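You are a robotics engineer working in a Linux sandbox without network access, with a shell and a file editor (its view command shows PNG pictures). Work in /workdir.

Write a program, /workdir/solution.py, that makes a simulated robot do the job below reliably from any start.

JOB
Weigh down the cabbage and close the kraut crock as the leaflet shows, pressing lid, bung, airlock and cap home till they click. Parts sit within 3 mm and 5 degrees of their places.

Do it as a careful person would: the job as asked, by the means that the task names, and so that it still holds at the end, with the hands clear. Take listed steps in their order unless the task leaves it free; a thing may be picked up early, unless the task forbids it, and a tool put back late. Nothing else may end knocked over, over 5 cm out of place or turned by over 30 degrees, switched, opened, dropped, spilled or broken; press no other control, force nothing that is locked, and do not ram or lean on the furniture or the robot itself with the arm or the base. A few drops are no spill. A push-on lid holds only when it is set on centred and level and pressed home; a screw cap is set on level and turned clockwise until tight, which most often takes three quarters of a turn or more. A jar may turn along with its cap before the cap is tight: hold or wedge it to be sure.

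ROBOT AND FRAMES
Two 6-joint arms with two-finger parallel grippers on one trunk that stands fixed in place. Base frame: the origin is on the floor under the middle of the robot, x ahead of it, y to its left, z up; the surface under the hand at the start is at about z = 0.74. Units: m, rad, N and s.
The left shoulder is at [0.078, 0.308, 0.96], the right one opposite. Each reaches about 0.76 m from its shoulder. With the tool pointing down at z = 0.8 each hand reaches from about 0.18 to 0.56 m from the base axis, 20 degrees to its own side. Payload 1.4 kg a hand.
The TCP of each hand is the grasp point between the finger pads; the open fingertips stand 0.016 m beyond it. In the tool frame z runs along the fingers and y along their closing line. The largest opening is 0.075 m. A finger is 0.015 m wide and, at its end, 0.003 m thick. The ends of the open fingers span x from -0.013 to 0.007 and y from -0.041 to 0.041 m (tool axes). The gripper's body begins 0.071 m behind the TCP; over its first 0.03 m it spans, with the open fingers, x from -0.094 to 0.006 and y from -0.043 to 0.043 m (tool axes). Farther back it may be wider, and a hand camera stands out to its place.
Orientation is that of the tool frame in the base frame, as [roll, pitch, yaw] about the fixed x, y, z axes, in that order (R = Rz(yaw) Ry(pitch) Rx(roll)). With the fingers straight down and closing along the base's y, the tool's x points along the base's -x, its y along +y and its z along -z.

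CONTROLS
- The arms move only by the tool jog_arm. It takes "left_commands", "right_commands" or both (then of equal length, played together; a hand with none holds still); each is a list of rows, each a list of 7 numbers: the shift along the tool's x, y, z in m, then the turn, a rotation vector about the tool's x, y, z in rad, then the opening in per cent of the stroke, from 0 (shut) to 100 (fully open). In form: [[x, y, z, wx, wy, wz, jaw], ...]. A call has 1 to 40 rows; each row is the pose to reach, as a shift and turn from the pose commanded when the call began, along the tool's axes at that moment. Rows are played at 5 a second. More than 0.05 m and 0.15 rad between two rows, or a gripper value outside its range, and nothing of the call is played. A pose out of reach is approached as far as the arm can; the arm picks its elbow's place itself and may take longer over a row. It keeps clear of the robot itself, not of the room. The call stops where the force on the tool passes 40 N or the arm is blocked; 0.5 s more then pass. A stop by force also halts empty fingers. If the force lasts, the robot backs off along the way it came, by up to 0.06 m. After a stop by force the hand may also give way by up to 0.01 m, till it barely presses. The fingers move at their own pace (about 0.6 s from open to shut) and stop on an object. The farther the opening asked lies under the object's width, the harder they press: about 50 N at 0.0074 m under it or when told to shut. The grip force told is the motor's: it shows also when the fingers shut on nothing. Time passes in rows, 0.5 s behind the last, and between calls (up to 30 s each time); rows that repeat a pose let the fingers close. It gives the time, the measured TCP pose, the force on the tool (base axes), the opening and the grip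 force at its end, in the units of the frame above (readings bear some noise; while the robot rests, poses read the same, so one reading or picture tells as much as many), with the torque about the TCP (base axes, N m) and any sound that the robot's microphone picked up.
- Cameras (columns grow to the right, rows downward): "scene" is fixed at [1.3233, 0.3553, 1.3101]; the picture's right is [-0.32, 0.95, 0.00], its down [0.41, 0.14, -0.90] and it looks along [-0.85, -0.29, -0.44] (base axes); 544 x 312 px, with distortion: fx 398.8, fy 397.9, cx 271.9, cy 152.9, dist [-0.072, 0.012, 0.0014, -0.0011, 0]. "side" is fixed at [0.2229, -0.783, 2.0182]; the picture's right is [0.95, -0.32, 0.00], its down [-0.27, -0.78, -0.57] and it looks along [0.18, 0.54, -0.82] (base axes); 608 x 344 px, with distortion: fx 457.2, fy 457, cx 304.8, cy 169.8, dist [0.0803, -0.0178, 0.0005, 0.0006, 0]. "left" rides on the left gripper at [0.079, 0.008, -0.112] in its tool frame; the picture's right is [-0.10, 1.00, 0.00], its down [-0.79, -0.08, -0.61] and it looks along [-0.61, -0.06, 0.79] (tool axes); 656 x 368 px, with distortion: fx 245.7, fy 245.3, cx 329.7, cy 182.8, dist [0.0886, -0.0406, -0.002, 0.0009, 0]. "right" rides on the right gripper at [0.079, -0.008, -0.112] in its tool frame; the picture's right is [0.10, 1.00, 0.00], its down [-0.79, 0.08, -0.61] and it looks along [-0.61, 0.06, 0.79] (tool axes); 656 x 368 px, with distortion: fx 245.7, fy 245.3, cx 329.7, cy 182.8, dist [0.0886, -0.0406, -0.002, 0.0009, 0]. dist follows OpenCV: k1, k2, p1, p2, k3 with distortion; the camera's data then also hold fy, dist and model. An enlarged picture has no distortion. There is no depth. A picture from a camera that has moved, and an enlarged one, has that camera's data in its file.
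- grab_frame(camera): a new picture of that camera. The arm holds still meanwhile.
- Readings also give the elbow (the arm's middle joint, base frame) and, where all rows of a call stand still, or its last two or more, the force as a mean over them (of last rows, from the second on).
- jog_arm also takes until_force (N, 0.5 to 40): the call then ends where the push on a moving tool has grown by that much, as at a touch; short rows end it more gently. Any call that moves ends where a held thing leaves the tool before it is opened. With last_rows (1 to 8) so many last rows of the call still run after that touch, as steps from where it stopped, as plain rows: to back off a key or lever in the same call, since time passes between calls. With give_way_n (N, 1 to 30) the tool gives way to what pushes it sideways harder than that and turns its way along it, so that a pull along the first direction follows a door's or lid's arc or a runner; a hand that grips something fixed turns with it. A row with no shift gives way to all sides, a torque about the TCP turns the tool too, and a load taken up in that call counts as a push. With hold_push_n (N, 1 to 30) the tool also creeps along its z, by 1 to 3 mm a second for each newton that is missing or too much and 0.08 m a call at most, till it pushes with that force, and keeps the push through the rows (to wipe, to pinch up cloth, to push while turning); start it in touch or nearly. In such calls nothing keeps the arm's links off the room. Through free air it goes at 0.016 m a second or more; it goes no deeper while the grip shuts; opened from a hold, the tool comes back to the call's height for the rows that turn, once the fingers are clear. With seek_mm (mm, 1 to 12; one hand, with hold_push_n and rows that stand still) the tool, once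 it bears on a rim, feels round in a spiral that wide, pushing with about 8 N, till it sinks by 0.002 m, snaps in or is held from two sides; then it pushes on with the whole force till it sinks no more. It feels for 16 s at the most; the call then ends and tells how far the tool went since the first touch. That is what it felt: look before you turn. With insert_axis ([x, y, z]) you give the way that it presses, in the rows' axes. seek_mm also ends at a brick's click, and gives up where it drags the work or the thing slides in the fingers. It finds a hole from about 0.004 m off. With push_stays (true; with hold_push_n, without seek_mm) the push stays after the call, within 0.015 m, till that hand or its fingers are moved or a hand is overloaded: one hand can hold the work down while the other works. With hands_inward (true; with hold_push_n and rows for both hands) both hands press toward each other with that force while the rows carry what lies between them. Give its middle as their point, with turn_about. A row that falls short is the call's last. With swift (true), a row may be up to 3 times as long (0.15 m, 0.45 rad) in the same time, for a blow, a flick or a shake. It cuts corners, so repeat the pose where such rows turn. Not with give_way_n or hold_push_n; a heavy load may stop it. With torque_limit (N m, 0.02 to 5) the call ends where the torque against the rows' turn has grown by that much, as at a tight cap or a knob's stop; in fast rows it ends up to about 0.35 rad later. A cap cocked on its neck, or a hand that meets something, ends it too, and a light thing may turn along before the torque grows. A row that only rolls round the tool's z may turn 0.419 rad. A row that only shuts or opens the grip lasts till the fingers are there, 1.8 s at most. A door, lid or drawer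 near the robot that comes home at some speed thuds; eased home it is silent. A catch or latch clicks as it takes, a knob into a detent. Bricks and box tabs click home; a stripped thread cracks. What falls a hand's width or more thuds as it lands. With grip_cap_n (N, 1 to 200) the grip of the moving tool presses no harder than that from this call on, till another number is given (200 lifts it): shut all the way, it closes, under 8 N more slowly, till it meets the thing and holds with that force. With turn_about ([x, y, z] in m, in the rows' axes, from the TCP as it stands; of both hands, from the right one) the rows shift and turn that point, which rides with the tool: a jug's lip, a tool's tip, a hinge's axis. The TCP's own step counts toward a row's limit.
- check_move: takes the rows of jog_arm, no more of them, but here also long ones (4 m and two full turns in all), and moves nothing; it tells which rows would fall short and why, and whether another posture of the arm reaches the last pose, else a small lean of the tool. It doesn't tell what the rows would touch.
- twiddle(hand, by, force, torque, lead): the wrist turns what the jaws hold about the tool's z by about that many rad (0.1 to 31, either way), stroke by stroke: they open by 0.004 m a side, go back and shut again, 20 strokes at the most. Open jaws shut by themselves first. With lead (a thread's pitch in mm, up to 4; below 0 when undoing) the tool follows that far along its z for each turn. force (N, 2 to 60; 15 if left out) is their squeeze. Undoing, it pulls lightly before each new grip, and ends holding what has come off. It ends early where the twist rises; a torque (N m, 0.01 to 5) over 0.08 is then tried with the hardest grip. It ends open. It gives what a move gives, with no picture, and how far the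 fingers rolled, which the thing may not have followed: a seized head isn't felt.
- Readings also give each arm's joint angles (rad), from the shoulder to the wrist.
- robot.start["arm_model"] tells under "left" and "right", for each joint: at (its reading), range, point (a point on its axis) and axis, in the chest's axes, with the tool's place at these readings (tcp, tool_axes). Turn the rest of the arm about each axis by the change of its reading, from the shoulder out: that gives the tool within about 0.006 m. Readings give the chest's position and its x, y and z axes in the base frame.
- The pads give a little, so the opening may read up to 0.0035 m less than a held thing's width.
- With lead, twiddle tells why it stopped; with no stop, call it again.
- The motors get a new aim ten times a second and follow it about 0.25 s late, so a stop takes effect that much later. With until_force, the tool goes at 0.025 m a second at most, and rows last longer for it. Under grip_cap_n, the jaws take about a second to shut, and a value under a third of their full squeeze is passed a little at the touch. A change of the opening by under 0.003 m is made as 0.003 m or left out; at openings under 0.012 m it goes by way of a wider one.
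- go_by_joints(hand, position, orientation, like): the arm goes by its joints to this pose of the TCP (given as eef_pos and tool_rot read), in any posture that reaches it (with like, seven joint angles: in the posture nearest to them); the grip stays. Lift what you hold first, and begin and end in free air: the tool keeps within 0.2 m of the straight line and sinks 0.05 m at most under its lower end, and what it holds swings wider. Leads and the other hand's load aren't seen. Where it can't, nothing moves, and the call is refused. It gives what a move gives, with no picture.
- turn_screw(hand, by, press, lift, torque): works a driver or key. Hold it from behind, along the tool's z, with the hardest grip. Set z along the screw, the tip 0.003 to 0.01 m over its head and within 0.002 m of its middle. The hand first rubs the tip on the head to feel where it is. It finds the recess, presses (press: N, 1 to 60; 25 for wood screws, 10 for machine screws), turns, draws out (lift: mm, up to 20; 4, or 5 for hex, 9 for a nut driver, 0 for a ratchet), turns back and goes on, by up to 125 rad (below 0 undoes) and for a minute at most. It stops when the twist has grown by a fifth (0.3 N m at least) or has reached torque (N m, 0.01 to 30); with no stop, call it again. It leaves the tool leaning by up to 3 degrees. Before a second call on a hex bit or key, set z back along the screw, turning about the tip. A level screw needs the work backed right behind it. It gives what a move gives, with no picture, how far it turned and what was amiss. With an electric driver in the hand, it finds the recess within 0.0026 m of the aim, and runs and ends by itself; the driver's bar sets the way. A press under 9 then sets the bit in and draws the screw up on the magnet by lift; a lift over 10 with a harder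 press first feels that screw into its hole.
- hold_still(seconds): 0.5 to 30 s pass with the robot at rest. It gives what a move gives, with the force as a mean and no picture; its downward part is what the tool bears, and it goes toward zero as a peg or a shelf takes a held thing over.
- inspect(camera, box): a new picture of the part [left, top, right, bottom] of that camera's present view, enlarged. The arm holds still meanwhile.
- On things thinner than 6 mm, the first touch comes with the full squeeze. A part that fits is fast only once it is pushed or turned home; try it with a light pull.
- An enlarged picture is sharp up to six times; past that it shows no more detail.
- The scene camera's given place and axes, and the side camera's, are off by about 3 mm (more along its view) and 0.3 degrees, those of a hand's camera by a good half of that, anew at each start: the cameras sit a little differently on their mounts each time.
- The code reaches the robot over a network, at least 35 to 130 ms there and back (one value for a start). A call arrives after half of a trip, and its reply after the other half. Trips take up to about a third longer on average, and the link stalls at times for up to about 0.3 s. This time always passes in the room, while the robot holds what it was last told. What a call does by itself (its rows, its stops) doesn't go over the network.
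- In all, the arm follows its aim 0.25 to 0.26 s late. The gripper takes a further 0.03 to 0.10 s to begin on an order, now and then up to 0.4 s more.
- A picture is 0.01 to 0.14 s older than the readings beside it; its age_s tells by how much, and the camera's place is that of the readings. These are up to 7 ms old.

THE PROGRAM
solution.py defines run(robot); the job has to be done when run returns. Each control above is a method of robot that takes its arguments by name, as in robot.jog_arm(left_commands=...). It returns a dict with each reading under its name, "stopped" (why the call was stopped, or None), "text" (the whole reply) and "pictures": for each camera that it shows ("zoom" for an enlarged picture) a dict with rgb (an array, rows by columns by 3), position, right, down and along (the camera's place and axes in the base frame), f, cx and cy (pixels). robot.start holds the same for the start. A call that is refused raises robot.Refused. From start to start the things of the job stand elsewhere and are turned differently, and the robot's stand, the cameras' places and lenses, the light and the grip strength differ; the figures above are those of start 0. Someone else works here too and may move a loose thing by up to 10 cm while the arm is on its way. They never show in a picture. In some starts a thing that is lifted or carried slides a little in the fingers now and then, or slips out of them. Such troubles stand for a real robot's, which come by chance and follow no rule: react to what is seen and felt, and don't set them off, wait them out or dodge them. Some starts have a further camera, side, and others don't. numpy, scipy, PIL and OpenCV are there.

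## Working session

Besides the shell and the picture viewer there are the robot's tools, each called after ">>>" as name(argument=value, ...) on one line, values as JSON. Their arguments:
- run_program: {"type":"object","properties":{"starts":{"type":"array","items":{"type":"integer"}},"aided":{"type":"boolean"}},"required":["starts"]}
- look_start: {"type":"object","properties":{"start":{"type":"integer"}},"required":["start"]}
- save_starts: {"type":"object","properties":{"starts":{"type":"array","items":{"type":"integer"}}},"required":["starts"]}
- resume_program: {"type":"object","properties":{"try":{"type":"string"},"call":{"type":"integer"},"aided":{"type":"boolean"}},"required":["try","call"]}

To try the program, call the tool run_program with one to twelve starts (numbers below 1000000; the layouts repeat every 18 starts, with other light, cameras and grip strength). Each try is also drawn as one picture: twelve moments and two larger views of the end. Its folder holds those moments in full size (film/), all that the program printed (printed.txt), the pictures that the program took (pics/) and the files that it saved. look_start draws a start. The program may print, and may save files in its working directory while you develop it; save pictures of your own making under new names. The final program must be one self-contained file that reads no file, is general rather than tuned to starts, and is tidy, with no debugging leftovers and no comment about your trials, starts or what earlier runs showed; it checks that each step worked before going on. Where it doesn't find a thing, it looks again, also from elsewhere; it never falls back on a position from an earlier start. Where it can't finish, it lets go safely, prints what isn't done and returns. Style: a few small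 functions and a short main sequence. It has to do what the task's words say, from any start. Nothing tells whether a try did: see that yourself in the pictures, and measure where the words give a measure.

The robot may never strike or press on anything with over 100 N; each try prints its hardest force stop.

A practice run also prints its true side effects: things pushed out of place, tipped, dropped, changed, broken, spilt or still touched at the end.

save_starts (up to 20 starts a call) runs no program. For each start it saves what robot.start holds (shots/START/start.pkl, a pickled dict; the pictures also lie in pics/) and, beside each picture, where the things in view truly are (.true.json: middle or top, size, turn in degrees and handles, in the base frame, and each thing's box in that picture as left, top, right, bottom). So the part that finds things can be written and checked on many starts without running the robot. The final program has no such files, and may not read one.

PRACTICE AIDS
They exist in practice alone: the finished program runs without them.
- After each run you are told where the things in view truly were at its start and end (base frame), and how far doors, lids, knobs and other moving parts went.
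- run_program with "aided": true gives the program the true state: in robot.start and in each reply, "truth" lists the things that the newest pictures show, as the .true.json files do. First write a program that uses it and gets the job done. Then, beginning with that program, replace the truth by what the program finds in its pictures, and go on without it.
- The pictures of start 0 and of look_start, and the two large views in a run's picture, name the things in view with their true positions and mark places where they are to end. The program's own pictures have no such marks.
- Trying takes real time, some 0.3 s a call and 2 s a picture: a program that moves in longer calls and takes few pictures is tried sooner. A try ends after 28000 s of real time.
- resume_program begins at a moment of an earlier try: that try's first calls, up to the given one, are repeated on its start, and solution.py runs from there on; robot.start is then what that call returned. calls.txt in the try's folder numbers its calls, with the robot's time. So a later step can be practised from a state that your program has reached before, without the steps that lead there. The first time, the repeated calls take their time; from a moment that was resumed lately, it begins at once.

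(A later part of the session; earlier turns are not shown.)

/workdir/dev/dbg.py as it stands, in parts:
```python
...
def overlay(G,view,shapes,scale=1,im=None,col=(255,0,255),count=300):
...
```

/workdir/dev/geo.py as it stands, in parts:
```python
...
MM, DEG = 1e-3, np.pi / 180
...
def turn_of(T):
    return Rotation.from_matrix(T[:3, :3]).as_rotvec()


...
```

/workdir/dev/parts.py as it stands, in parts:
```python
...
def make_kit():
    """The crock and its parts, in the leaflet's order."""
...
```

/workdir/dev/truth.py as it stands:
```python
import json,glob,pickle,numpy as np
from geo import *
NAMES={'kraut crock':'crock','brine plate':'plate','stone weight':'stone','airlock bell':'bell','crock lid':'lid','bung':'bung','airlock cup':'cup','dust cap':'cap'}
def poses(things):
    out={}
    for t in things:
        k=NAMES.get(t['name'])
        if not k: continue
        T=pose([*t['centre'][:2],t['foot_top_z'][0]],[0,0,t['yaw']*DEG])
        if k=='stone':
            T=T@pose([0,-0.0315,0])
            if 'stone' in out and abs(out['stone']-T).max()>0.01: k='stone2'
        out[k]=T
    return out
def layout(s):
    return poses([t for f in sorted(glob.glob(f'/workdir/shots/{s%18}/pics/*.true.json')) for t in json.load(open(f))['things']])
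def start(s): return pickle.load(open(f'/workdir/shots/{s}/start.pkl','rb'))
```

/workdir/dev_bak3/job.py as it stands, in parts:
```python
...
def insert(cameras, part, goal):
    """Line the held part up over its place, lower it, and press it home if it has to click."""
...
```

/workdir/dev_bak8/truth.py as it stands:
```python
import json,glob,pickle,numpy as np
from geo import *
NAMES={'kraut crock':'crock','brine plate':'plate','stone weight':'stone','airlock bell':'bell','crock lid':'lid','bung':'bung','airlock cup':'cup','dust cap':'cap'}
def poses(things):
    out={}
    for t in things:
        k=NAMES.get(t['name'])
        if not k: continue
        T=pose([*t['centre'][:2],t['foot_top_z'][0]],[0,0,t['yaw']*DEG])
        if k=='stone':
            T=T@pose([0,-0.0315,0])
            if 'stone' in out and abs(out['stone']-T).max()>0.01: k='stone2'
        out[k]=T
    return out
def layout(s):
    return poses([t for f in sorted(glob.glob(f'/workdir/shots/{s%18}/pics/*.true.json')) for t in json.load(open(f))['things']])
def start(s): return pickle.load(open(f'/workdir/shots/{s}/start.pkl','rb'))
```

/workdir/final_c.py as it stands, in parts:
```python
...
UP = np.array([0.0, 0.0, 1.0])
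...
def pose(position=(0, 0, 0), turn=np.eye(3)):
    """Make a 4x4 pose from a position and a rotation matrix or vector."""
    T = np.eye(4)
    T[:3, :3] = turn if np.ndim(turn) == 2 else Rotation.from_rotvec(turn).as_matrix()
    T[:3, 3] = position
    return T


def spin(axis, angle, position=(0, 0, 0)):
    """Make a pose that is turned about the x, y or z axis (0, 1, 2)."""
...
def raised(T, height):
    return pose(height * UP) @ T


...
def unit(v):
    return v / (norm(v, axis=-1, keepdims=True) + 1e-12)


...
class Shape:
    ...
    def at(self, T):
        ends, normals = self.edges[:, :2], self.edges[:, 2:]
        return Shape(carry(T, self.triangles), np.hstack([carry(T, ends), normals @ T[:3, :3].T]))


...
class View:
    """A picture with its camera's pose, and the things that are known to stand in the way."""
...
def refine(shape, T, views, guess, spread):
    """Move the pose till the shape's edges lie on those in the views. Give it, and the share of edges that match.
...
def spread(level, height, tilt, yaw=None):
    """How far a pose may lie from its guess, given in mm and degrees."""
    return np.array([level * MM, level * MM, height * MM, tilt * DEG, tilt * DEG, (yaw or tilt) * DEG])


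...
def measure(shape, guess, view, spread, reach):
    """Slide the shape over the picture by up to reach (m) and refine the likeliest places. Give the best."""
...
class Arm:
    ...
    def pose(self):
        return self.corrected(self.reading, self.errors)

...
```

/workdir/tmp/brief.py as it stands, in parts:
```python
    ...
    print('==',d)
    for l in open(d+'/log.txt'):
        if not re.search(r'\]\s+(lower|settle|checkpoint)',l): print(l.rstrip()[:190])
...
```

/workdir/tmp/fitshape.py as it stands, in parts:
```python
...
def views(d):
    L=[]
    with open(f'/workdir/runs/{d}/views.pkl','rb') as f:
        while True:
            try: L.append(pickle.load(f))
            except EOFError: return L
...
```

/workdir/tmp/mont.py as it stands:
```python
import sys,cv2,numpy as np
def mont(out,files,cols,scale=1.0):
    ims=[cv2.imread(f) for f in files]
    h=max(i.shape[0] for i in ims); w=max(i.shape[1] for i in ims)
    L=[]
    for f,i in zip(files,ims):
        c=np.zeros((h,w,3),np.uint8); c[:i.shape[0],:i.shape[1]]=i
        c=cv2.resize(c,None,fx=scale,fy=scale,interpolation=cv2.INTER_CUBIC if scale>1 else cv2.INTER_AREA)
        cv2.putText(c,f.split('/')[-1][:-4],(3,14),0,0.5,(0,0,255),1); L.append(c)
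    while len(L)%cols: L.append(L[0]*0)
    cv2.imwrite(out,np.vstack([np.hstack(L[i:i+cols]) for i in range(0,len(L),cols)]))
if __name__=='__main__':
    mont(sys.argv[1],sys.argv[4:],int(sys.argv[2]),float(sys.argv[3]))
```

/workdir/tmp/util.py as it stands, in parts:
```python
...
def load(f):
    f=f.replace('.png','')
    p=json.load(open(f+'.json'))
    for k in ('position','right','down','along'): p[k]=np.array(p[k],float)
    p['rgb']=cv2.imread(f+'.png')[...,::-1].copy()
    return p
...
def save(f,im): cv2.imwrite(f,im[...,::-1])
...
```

```bash
cd /workdir && cat tmp/l7.py | head -50; ls runs/041_start30008 runs/041_start30008/pics | head -20; grep -n "left the tool" runs/041_start30008/calls.txt | head; sed -n 255,300p runs/041_start30008/calls.txt | cut -c1-130
```

```text
# measure plate and stones in a final run's look from above
import sys,glob,json,numpy as np,cv2
sys.path.insert(0,'/workdir/dev'); sys.path.insert(0,'/workdir/tmp')
from parts import *
import truth,util
np.set_printoptions(precision=1,suppress=True,linewidth=200,sign=' ',floatmode='fixed')
kit=make_kit(); crock,plate,stone=[k.shape for k in kit[:3]]
def one(d):
    s=int(d.split('start')[1]); C=truth.layout(s)['crock']; top=carry(C,.13*UP); F=[]
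    J=sorted(glob.glob(d+'/pics/*_zoom.json')); last=999
    for a,b in zip(J,J[1:]):
        if int(a[-13:-10])>100 and norm(np.subtract(*[json.load(open(x))['position'] for x in(a,b)]))>.15 and int(b[-13:-10])-int(a[-13:-10])==1: last=int(a[-13:-10]); break
    for f in sorted(glob.glob(d+'/pics/*_zoom.json')):
        p=json.load(open(f)); e=np.array(p['position'])-top
        if .2<norm(e)<.33 and e[2]/norm(e)>.66 and len(F)<99 and int(f[-13:-10])<last: F.append(f[:-5])
    if not F: return f"{s} none"
    view=View(util.load(F[-1]))
    T,q=max((measure(crock,view.T@spin(2,r*DEG)@inv(view.T)@C,view,spread(30,30,4),.04) for r in(0,-4,4)),key=lambda x:x[1])
    for _ in range(2): T,q=refine(crock,T,[view],T,spread(10,10,3))
    view.T=C@inv(T)@view.T
    view.blockers=[crock.at(C)]; out=f'{s} {F[-1][-8:-5]} q{q:.2f}'; S=[]
    for k in(0,np.pi):
        G=raised(C,.109)@spin(2,k); T,q=measure(stone,G,view,spread(3,.3,.3,3),.005); S.append(stone.at(T))
        out+=f' | stone {(inv(G)@T)[:2,3]/MM} q{q:.2f}'
    view.blockers+=S
    T,q=measure(plate,raised(C,.105),view,spread(3,.3,.3),.005)
    return out+f' | plate {(T-C)[:2,3]/MM} q{q:.2f}'
if __name__=='__main__':
    from multiprocessing import Pool
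    with Pool(2) as p:
        for o in p.map(one,sorted(sum([glob.glob('/workdir/runs/'+a+'*') for a in sys.argv[1:]],[]))): print(o)
runs/041_start30008:
calls.txt
film
film.png
pics
printed.txt
solution.py

runs/041_start30008/pics:
000_left.json
000_left.png
000_right.json
000_right.png
000_scene.json
000_scene.png
000_side.json
000_side.png
001_zoom.json
001_zoom.png
002_zoom.json
255 395.8 s jog_arm
256 396.9 s jog_arm
257 397.9 s jog_arm
258 398.0 s inspect
259 398.2 s inspect
260 399.6 s jog_arm
261 400.6 s jog_arm
262 401.6 s jog_arm
263 402.6 s jog_arm
264 403.6 s jog_arm
265 405.2 s jog_arm
266 406.6 s jog_arm
267 408.1 s jog_arm
268 410.1 s jog_arm
269 411.3 s jog_arm
270 413.3 s jog_arm
271 419.2 s jog_arm
272 422.0 s jog_arm
273 422.1 s inspect
274 423.6 s jog_arm
275 423.8 s inspect
276 425.1 s jog_arm
277 427.1 s jog_arm
278 429.1 s jog_arm
279 431.2 s jog_arm
280 431.3 s inspect
281 436.2 s jog_arm
282 441.7 s jog_arm
283 441.8 s inspect
284 442.0 s inspect
285 443.4 s jog_arm
286 448.9 s jog_arm
287 450.3 s jog_arm
288 456.5 s jog_arm
289 460.9 s jog_arm
290 461.0 s inspect
291 461.5 s inspect
292 466.1 s jog_arm
293 472.7 s jog_arm
294 478.1 s jog_arm
295 478.2 s inspect
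296 478.4 s inspect
297 479.8 s jog_arm
298 485.3 s jog_arm
299 486.7 s jog_arm
300 492.9 s jog_arm
```

View /workdir/runs/041_start30008/film.png

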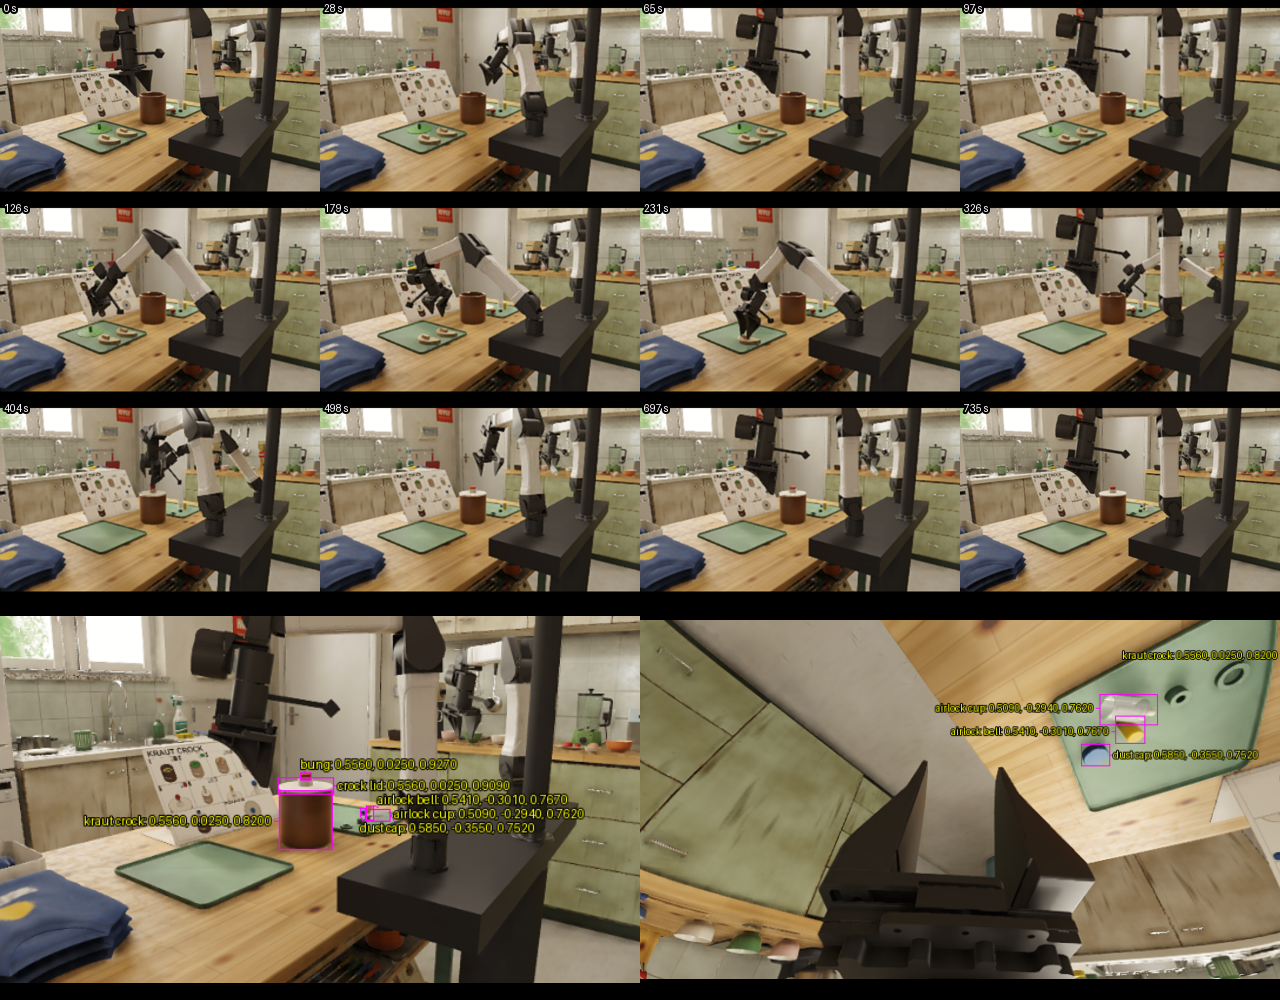

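```bash
cd /workdir && P=runs/041_start30008/pics; python3 tmp/mont.py tmp/m.png 3 0.9 $P/273_zoom.png $P/275_zoom.png $P/280_zoom.png $P/283_zoom.png $P/290_zoom.png $P/295_zoom.png $P/296_zoom.png $(ls $P/3[01]*_zoom.png | head -5); sed -n 300,322p runs/041_start30008/calls.txt | tr '\n' ';'; nproc; timeout 500 python3 tmp/l7.py 041
```

```text
300 492.9 s jog_arm;301 497.5 s jog_arm;302 497.6 s inspect;303 498.0 s inspect;304 502.6 s jog_arm;305 509.2 s jog_arm;306 514.6 s jog_arm;307 514.8 s inspect;308 515.0 s inspect;309 516.3 s jog_arm;310 521.7 s jog_arm;311 523.1 s jog_arm;312 529.4 s jog_arm;313 533.8 s jog_arm;314 533.9 s inspect;315 534.4 s inspect;316 538.9 s jog_arm;317 545.6 s jog_arm;318 551.0 s jog_arm;319 551.1 s inspect;320 551.3 s inspect;321 552.8 s jog_arm;322 558.2 s jog_arm;2
30006 194 q0.76 | stone [ 0.4 -1.2] q0.49 | stone [-0.3  1.3] q0.82 | plate [ 1.4 -1.2] q0.82
30008 215 q0.75 | stone [ 0.2  0.4] q0.82 | stone [ 0.3 -0.6] q0.54 | plate [ 0.3 -0.4] q0.83
30011 225 q0.73 | stone [ 0.8  1.2] q0.83 | stone [-0.5 -0.4] q0.59 | plate [-0.1 -0.9] q0.79
30012 270 q0.76 | stone [ 0.5 -0.9] q0.61 | stone [-1.2  0.8] q0.81 | plate [-0.2 -0.7] q0.78
30013 190 q0.76 | stone [-0.7  0.3] q0.65 | stone [ 0.1 -0.7] q0.77 | plate [ 0.1  1.1] q0.59
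30014 280 q0.74 | stone [ 1.0  0.3] q0.57 | stone [ 0.4  0.3] q0.79 | plate [ 1.2  0.1] q0.80
30015 191 q0.71 | stone [-0.3 -0.5] q0.51 | stone [-0.0  1.6] q0.77 | plate [-0.4  1.1] q0.70
30017 219 q0.74 | stone [-1.2 -0.1] q0.69 | stone [ 0.2  0.7] q0.74 | plate [-0.5 -0.3] q0.83
30019 314 q0.82 | stone [ 0.1  0.3] q0.76 | stone [ 0.1 -0.9] q0.64 | plate [ 0.9 -0.4] q0.86
30020 097 q0.88 | stone [-5.0  5.8] q0.18 | stone [-1.7 -5.9] q0.17 | plate [-0.2 -0.9] q0.74
30021 227 q0.72 | stone [-0.9 -0.3] q0.80 | stone [ 0.0 -0.0] q0.53 | plate [-1.0 -0.6] q0.78
30023 290 q0.71 | stone [-0.7  0.4] q0.83 | stone [-0.6 -0.8] q0.52 | plate [ 0.3  1.7] q0.77[ WARN:0@0.007] global loadsave.cpp:275 findDecoder imread_('runs/041_start30008/pics/273_zoom.png'): can't open/read file: check file path/integrity
[ WARN:0@0.007] global loadsave.cpp:275 findDecoder imread_('runs/041_start30008/pics/275_zoom.png'): can't open/read file: check file path/integrity
[ WARN:0@0.007] global loadsave.cpp:275 findDecoder imread_('runs/041_start30008/pics/280_zoom.png'): can't open/read file: check file path/integrity
[ WARN:0@0.007] global loadsave.cpp:275 findDecoder imread_('runs/041_start30008/pics/283_zoom.png'): can't open/read file: check file path/integrity
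Traceback (most recent call last):
  File "/workdir/tmp/mont.py", line 13, in <module>
    mont(sys.argv[1],sys.argv[4:],int(sys.argv[2]),float(sys.argv[3]))
    ~~~~^^^^^^^^^^^^^^^^^^^^^^^^^^^^^^^^^^^^^^^^^^^^^^^^^^^^^^^^^^^^^^
  File "/workdir/tmp/mont.py", line 4, in mont
    h=max(i.shape[0] for i in ims); w=max(i.shape[1] for i in ims)
  File "/workdir/tmp/mont.py", line 4, in <genexpr>
    h=max(i.shape[0] for i in ims); w=max(i.shape[1] for i in ims)
          ^^^^^^^
AttributeError: 'NoneType' object has no attribute 'shape'
```

View /workdir/tmp/m.png

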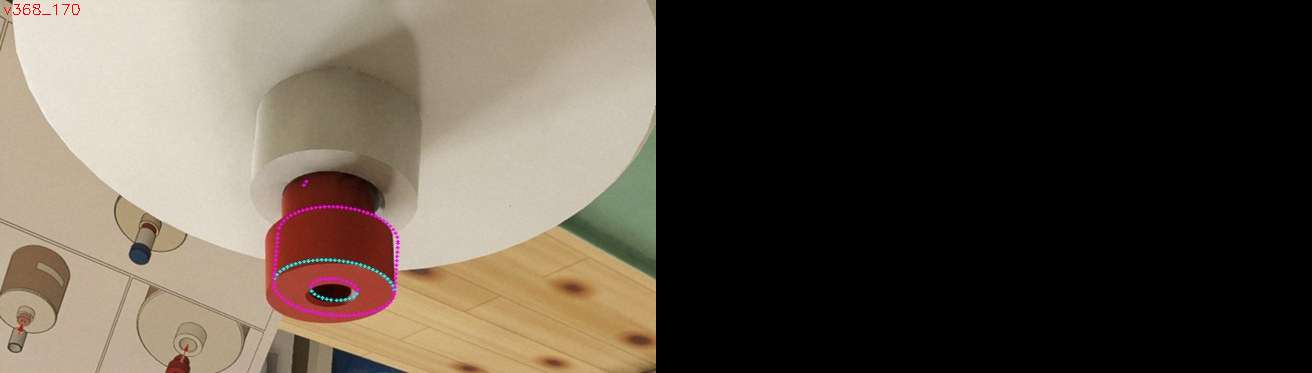

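```bash
cd /workdir && P=runs/041_start30008/pics; ls $P | grep -v json | sed -n '85,125p' | tr '\n' ' '; python3 tmp/mont.py tmp/m.png 3 0.9 $(ls $P/2[789]*_zoom.png $P/30*_zoom.png | head -12); sed -i 's/e\[2\]\/norm(e)>.66/e[2]\/norm(e)>.52/' tmp/l7.py; timeout 500 python3 tmp/l7.py 041_start30020
```

```text
290_zoom.png 295_zoom.png 296_zoom.png 311_zoom.png 313_zoom.png 319_zoom.png 322_zoom.png 323_zoom.png 330_zoom.png 331_zoom.png 336_zoom.png 337_zoom.png 343_zoom.png 345_zoom.png 349_zoom.png 350_zoom.png 357_zoom.png 358_zoom.png 362_zoom.png 363_zoom.png 370_zoom.png 371_zoom.png 375_zoom.png 376_zoom.png 383_zoom.png 384_zoom.png 389_zoom.png 390_zoom.png 395_zoom.png 396_zoom.png 402_zoom.png 403_zoom.png 408_zoom.png 409_zoom.png 416_zoom.png 417_zoom.png 423_zoom.png 424_zoom.png 429_zoom.png 430_zoom.png 30020 252 q0.81 | stone [-0.3  1.5] q0.87 | stone [ 0.4 -1.2] q0.62 | plate [ 0.0 -2.1] q0.84ls: cannot access 'runs/041_start30008/pics/30*_zoom.png': No such file or directory
```

View /workdir/tmp/m.png

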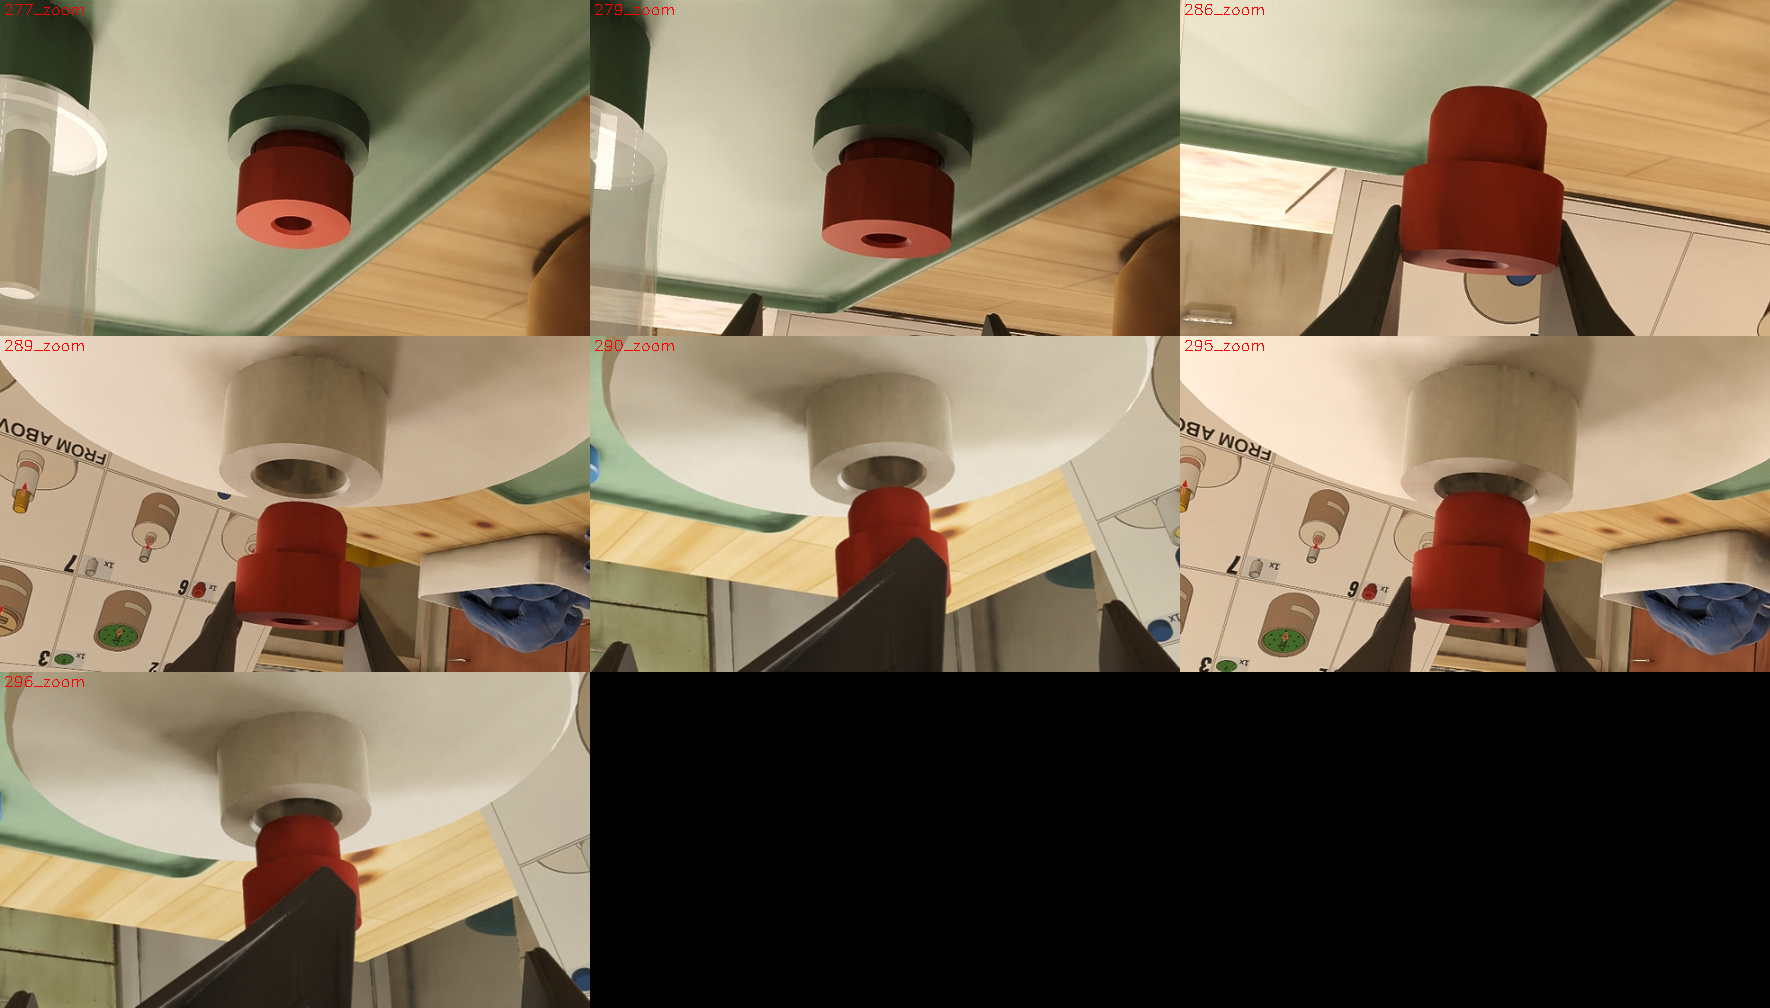

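```bash
cd /workdir && P=runs/041_start30008/pics; mkdir -p tmp/keep30008 && cp $P/3[1-9]*_zoom.* tmp/keep30008/; python3 tmp/mont.py tmp/m.png 3 0.9 $(ls $P/3[123]*_zoom.png | head -9); cat tmp/util.py
```

```text
import json,cv2,numpy as np
def load(f):
    f=f.replace('.png','')
    p=json.load(open(f+'.json'))
    for k in ('position','right','down','along'): p[k]=np.array(p[k],float)
    p['rgb']=cv2.imread(f+'.png')[...,::-1].copy()
    return p
def project(p,X):
    d=np.asarray(X,float)-p['position']; z=d@p['along']
    x,y=(d@p['right'])/z,(d@p['down'])/z
    if 'dist' in p:
        k1,k2,p1,p2,k3=p['dist']; r2=x*x+y*y; g=1+k1*r2+k2*r2*r2
        x,y=x*g+2*p1*x*y+p2*(r2+2*x*x),y*g+p1*(r2+2*y*y)+2*p2*x*y
    return np.stack([p['cx']+p['f']*x,p['cy']+p.get('fy',p['f'])*y],-1)
def rectify(p,c,r0,z0,z1,ppm=8,step=5):
    v=np.array([c[0],c[1],0])-p['position']; v[2]=0; v/=np.linalg.norm(v); s=np.array([v[1],-v[0],0])
    rr=np.arange(-r0*ppm,r0*ppm)/ppm; zz=np.arange(z1*ppm,z0*ppm,-1)/ppm
    X=np.array([c[0],c[1],0.74])+rr[None,:,None]*s*1e-3+zz[:,None,None]*np.array([0,0,1e-3])
    uv=project(p,X).astype(np.float32)
    im=cv2.remap(p['rgb'],uv[...,0],uv[...,1],cv2.INTER_CUBIC)
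    ov=im.copy()
    for r in range(-r0//step*step,r0,step):
        x=int((r+r0)*ppm); cv2.line(ov,(x,0),(x,im.shape[0]),(255,255,255),1); cv2.putText(im,str(r),(x,12),0,0.35,(0,0,0),1)
    for z in range(z0//step*step,z1,step):
        y=int((z1-z)*ppm); cv2.line(ov,(0,y),(im.shape[1],y),(255,255,255),1); cv2.putText(im,str(z),(0,y),0,0.35,(0,0,0),1)
    return cv2.addWeighted(im,0.8,ov,0.2,0)
def save(f,im): cv2.imwrite(f,im[...,::-1])
def hcat(L):
    h=max(i.shape[0] for i in L)
    return np.hstack([np.pad(i,((0,h-i.shape[0]),(0,0),(0,0))) for i in L])
def vcat(L):
    w=max(i.shape[1] for i in L)
    return np.vstack([np.pad(i,((0,0),(0,w-i.shape[1]),(0,0))) for i in L])
def plan(p,c,z,r0,ppm=4,step=10):
    rr=np.arange(-r0*ppm,r0*ppm)/ppm
    X=np.array([c[0],c[1],z])+rr[None,:,None]*np.array([1e-3,0,0])-rr[:,None,None]*np.array([0,1e-3,0])
    uv=project(p,X).astype(np.float32)
    im=cv2.remap(p['rgb'],uv[...,0],uv[...,1],cv2.INTER_CUBIC); ov=im.copy()
    for r in range(-r0//step*step,r0,step):
        x=int((r+r0)*ppm); cv2.line(ov,(x,0),(x,im.shape[0]),(255,255,255),1); cv2.putText(im,str(r),(x,12),0,0.35,(0,0,255),1)
        y=int((r0-r)*ppm); cv2.line(ov,(0,y),(im.shape[1],y),(255,255,255),1); cv2.putText(im,str(r),(0,y),0,0.35,(0,0,255),1)
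    return cv2.addWeighted(im,0.8,ov,0.2,0)
```

View /workdir/tmp/m.png

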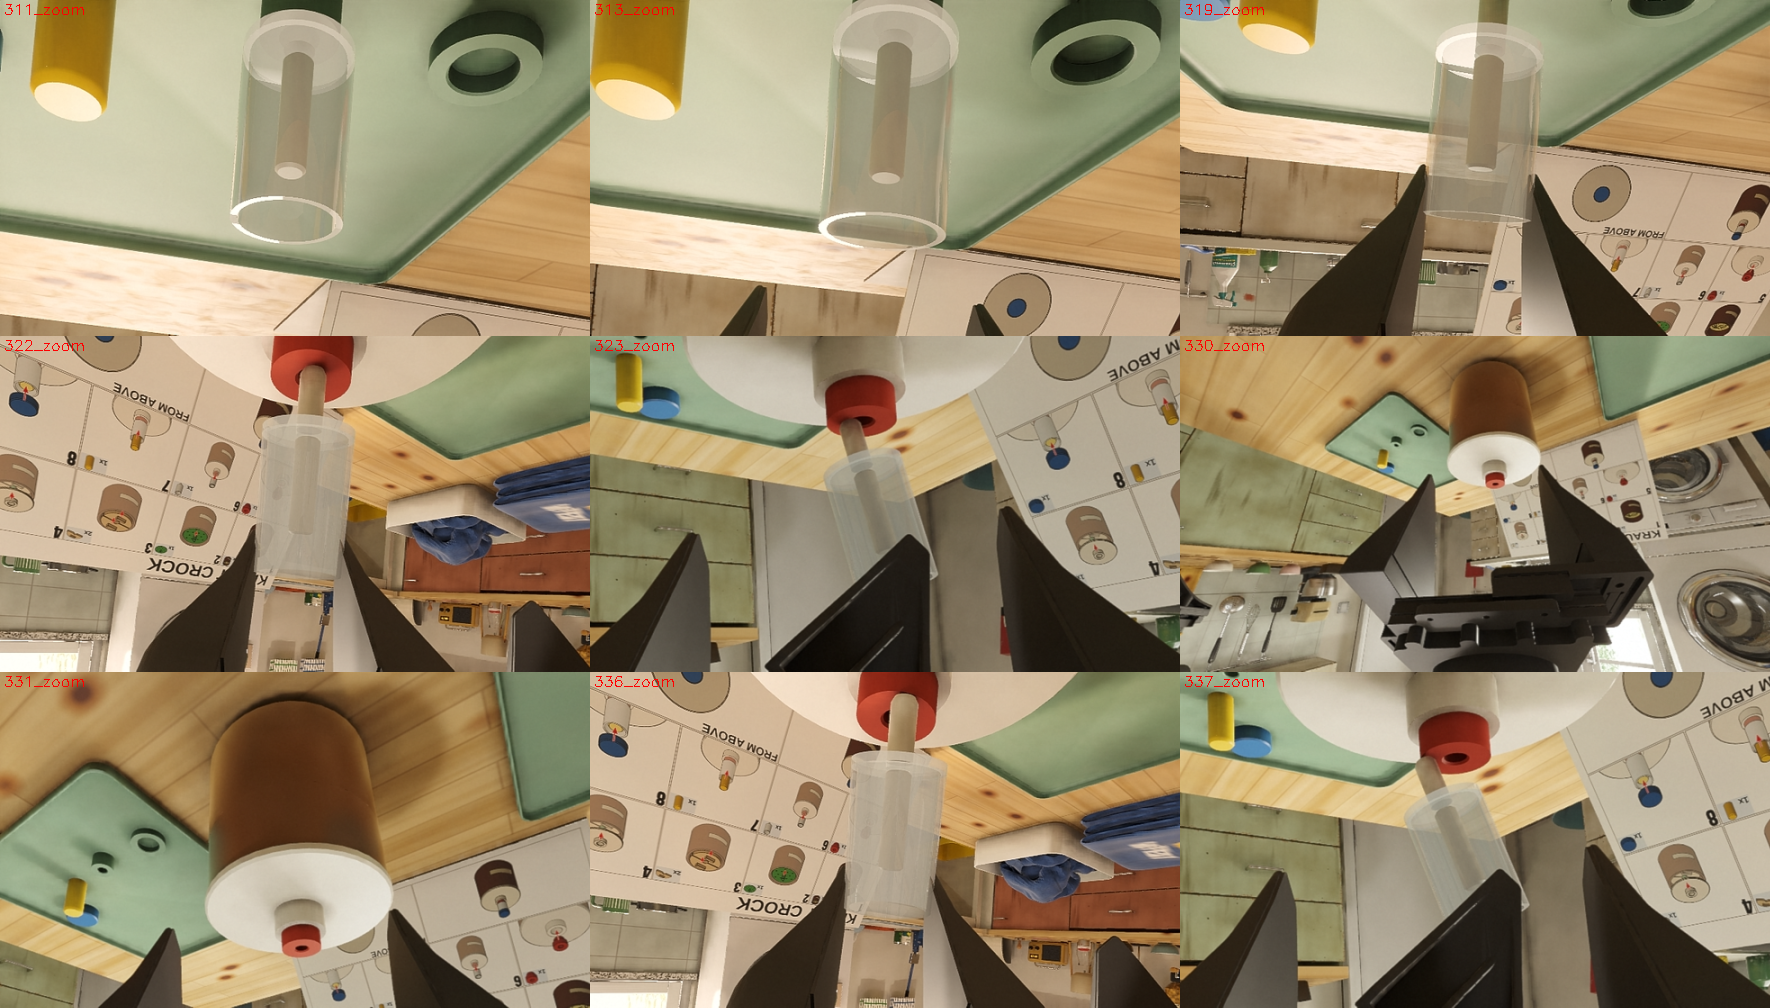

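```bash
cd /workdir && cat > tmp/s1.py <<'EOF'
# in-hand shifts in dev runs, from views.pkl
import sys,glob,pickle,numpy as np
sys.path.insert(0,'/workdir/dev')
from geo import *
np.set_printoptions(precision=1,suppress=True,linewidth=200)
def views(d):
    with open(d+'/views.pkl','rb') as f:
        while True:
            try: yield pickle.load(f)
            except Exception: return
if __name__=='__main__':
  n=0
  for f in sorted(glob.glob('/workdir/runs/0[234]*/views.pkl')):
    d=f[:-10]; prev=None; n+=1
    grips=[int(l[1:l.index(']')]) for l in open(d+'/log.txt') if '] grip ' in l]
    seq={}
    for v in views(d):
        i=v['info']
        if 'hand' in i and 'name' in i:
            g=max([c for c in grips if c<v['call']],default=None)
            if g is None: continue
            L=seq.setdefault(g,[])
            if not L or (abs(i['gap']-L[0][2])<0.004 and i['name']==L[0][0]): L.append((i['name'],inv(i['hand'])@i['T'],i['gap'],v['call']))
    for g,L in seq.items():
        if len(L)<2: continue
        D=[x[1]@inv(L[0][1]) for x in L[1:]]
        k=min(3,len(D)-1)
        if abs(turn_of(D[k])[1])>6*DEG or norm(D[k][:3,3])>.007:
            print(d[14:],L[0][0],g,'first',D[0][:3,3]/MM,turn_of(D[0])/DEG,'later',D[k][:3,3]/MM,turn_of(D[k])/DEG)
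  print(n,'runs')
EOF
timeout 550 python3 tmp/s1.py
```

```text
022_start43 stone 99 first [1.1 0.2 6.4] [ 0.3 -3.3  0.1] later [0.5 0.2 8. ] [ 0.9 -3.9 -0.2]
022_start43 stone 135 first [ 0.1 -0.2 -0.1] [-0.5  0.2 -0.2] later [-0.2 -0.4 -5.5] [-0.8  9.8 -1.4]
025_start44 lid 186 first [  5.6  -4.7 -72.1] [-0.4  0.4 -0.7] later [  5.6  -4.7 -72.1] [-0.4  0.4 -0.7]
026_start46 cup 227 first [ 9.5 -0.2  3.7] [-0.1 -4.4  0.2] later [ 9.7 -0.1  3.6] [-0.  -4.5  0.5]
026_start61 stone 86 first [0.9 0.2 6.3] [ 0.3 -1.2  0.1] later [ 0.6 -0.   7.2] [ 0.4 -1.5  0.1]
027_start57 plate 49 first [ 10.4   1.  -70.9] [-0.4  0.3 -0.4] later [ 10.4   1.  -70.9] [-0.4  0.3 -0.4]
027_start57 stone 106 first [  1.3   4.3 -74.7] [0.2 0.5 0.4] later [  1.3   4.3 -74.7] [0.2 0.5 0.4]
028_start64 stone 123 first [  0.5  -2.  -70.2] [0.  0.4 0.3] later [  0.5  -2.  -70.2] [0.  0.4 0.3]
031_start80 lid 188 first [  1.3  -4.6 -68.8] [-0.1  0.3 -0.3] later [  1.3  -4.6 -68.8] [-0.1  0.3 -0.3]
031_start95 plate 48 first [  3.9  -0.5 -72.8] [-0.3 -0.1 -0.5] later [  3.9  -0.5 -72.8] [-0.3 -0.1 -0.5]
036_start3010 stone 100 first [ -2.8   3.3 -71. ] [ 0. -0. -0.] later [ -2.8   3.3 -71. ] [ 0. -0. -0.]
036_start70 stone 101 first [2.6 0.4 0.4] [ 0.4 -5.6 -0.2] later [2.6 0.3 0.3] [ 0.1 -6.1 -0.2]
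038_start20032 stone 147 first [  2.3  -2.5 -74. ] [-0.6 -0.6 -0. ] later [  2.3  -2.5 -74. ] [-0.6 -0.6 -0. ]
038_start20033 stone 186 first [  4.6  -6.2 -69.8] [0.6 0.7 0.7] later [  4.6  -6.2 -69.8] [0.6 0.7 0.7]
039_start92 stone 151 first [ -0.5   5.4 -73. ] [-0.1  0.5  0.5] later [ -0.5   5.4 -73. ] [-0.1  0.5  0.5]
90 runs
```

```bash
cd /workdir && cp runs/041_start30008/pics/000_* tmp/keep30008/; cat > tmp/s2.py <<'EOF'
import sys,glob,json,numpy as np,cv2
sys.path.insert(0,'/workdir/dev'); sys.path.insert(0,'/workdir/tmp')
from parts import *
from kin import *
import truth,util,dbg,geo
np.set_printoptions(precision=1,suppress=True,linewidth=200)
kit=make_kit(); cup=kit[6]; C=truth.layout(30008)['crock']; C=pose(C[:3,3])
stack=kit[4].shape.at(pose(.151*UP))+kit[5].shape.at(pose(.173*UP))
def reg(n):
    v=View(util.load(f'/workdir/tmp/keep30008/{n}_zoom')); S=kit[5].shape; G=raised(C,.173)
    T,q=max((measure(S,v.T@spin(2,r*DEG)@inv(v.T)@G,v,spread(30,30,4),.03) for r in(0,-4,4)),key=lambda x:x[1])
    S=stack.at(pose(-.173*UP))
    for _ in range(3): T,q=refine(S,T,[v],T,spread(10,10,3))
    v.T=G@inv(T)@v.T; print(n,'reg',round(q,2)); return v
if __name__=='__main__':
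  ims=[]
  for a,b in((322,323),(336,337),(389,390)):
    V=[reg(a),reg(b)]
    y=unit(np.cross(UP,C[:3,3]-V[0].T[:3,3])); fits=[]
    for t in range(-30,31,10):
        G=raised(C,.209)@pose(turn=y*t*DEG)
        T,_=measure(cup.shape,G,V[1],spread(15,15,8),.02)
        T,_=measure(cup.shape,T,V[0],spread(15,15,8),.008)
        fits.append(refine(cup.shape,T,V,G,spread(15,15,8)))
    T,q=max(fits,key=lambda f:f[1]); print([round(f[1],2) for f in fits],(T-C)[:3,3]/MM,turn_of(T)@y/DEG)
    ims.append(np.hstack([dbg.overlay(geo,v,[cup.shape.at(T)]) for v in V]))
  util.save('/workdir/tmp/m.png',np.vstack(ims))
EOF
python3 tmp/s2.py; P=runs/041_start30008/pics; ls $P | tail -4; tail -22 runs/041_start30008/calls.txt | tr '\n' ';'
```

```text
322 reg 0.86
323 reg 0.83
[np.float64(0.15), np.float64(0.14), np.float64(0.51), np.float64(0.52), np.float64(0.51), np.float64(0.51), np.float64(0.22)] [ -5.6  -2.3 201.5] 11.85618324690101
336 reg 0.83
337 reg 0.82
[np.float64(0.16), np.float64(0.24), np.float64(0.22), np.float64(0.17), np.float64(0.51), np.float64(0.51), np.float64(0.14)] [-14.   -5.1 202.3] 17.613887817266352
389 reg 0.22
390 reg 0.77
[np.float64(0.17), np.float64(0.19), np.float64(0.21), np.float64(0.26), np.float64(0.16), np.float64(0.36), np.float64(0.2)] [-43.  -16.8 216.5] 15.32449599403623
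429_zoom.json
429_zoom.png
430_zoom.json
430_zoom.png
374 687.3 s jog_arm;375 691.7 s jog_arm;376 691.8 s inspect;377 692.3 s inspect;378 696.9 s jog_arm;379 703.5 s jog_arm;380 708.9 s jog_arm;381 709.0 s inspect;382 709.3 s inspect;383 710.7 s jog_arm;384 716.1 s jog_arm;385 717.5 s jog_arm;386 721.8 s jog_arm;387 722.8 s jog_arm;388 723.8 s jog_arm;389 724.8 s jog_arm;390 725.9 s jog_arm;391 726.9 s jog_arm;392 727.9 s jog_arm;393 728.9 s jog_arm;394 730.5 s jog_arm;395 734.9 s jog_arm;
```

View /workdir/tmp/m.png

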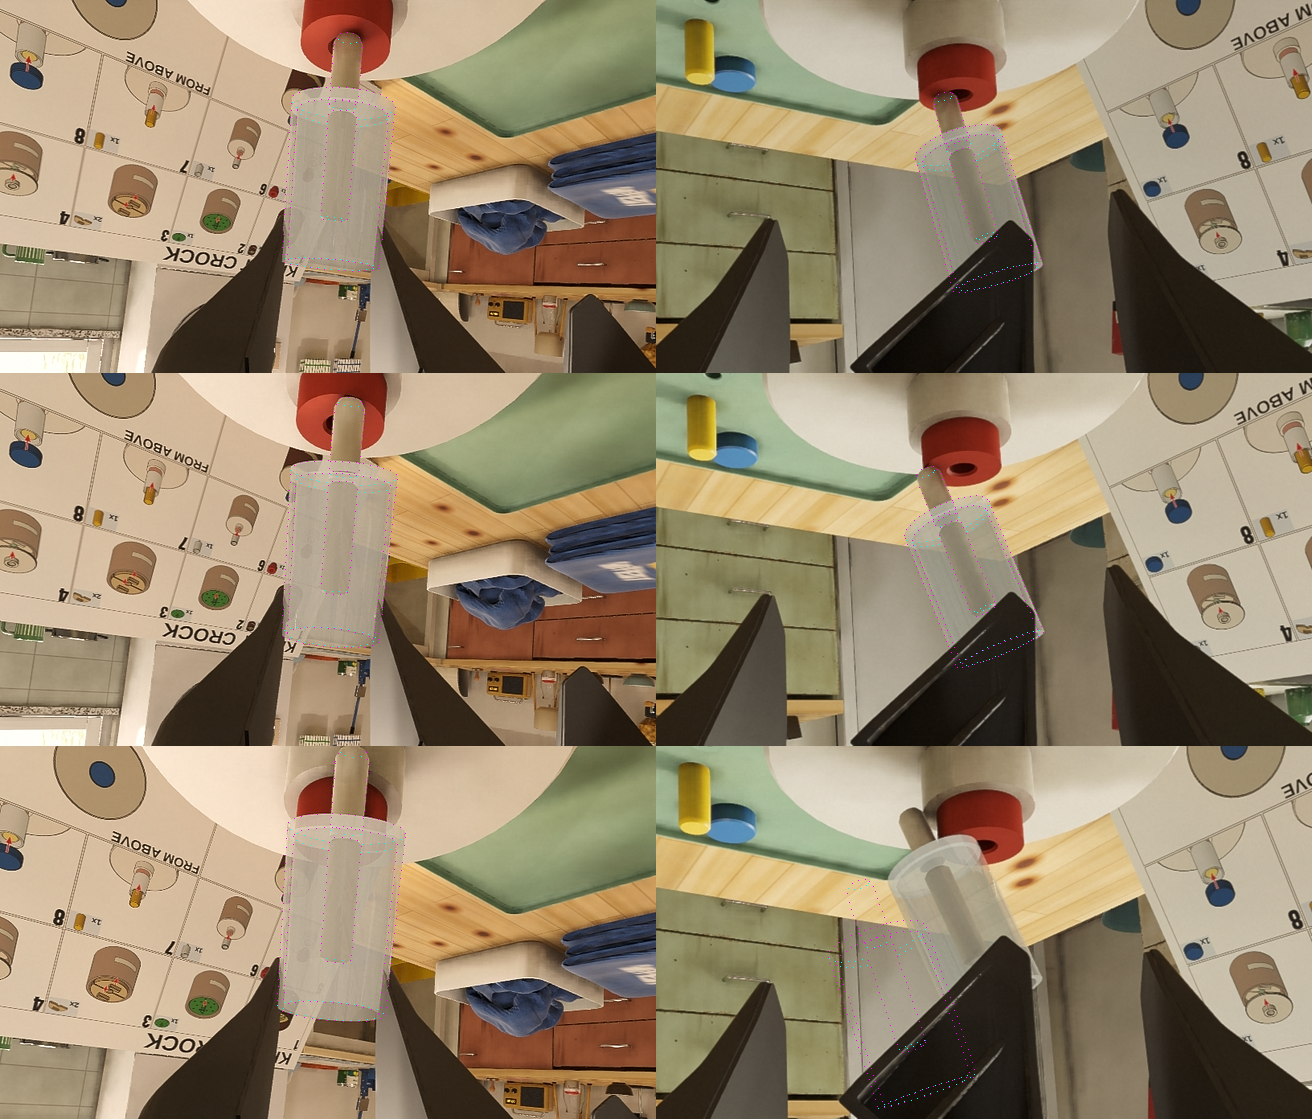

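```bash
cd /workdir && D=runs/040_start87; grep -n "sight cup\|grip cup\|aligned cup\|plan cup" $D/log.txt | cut -c1-120; ls $D/*.jpg | wc -l; a=$(grep "sight cup" $D/log.txt | tail -1 | sed 's/^\[\([0-9]*\)\].*/\1/'); b=$(grep "aligned cup" $D/log.txt | tail -1 | sed 's/^\[\([0-9]*\)\].*/\1/'); c=$(grep "sight cup" $D/log.txt | tail -2 | head -1 | sed 's/^\[\([0-9]*\)\].*/\1/'); python3 tmp/mont.py tmp/m.png 3 0.9 $D/v${c}_* $D/v${a}_* $(ls $D/v${b}_* | tail -1) tmp/keep30008/313_zoom.png tmp/keep30008/319_zoom.png tmp/keep30008/323_zoom.png; grep "plan cup" runs/039_start92/log.txt runs/031_start92/log.txt
```

```text
244:[260] plan cup right 60.0 0.036 5.8 [559.5  72.9 920.6]
245:[263] sight cup [ 1.6 -0.9 -0.3] [-0.2  0.1  0.1] 0.631 0.092
246:[265] sight cup [-1.4  0.7 -0.4] [-0.3  0.1  0.8] 0.600 0.120
248:[269] grip cup 35.0 [-0.4  0.1 -0.4]
249:[271] sight cup [-3.5  0.6 -0.2] [ 0.3 -0.4  0.5] 0.609 0.094
265:[284] checkpoint aligned cup
182
runs/039_start92/log.txt:[317] plan cup right 50.0 0.036 5.4 [561.6  16.6 919.4]
runs/031_start92/log.txt:[218] plan cup right 50.0 0.036 5.5 [561.9  16.5 919.3]
```

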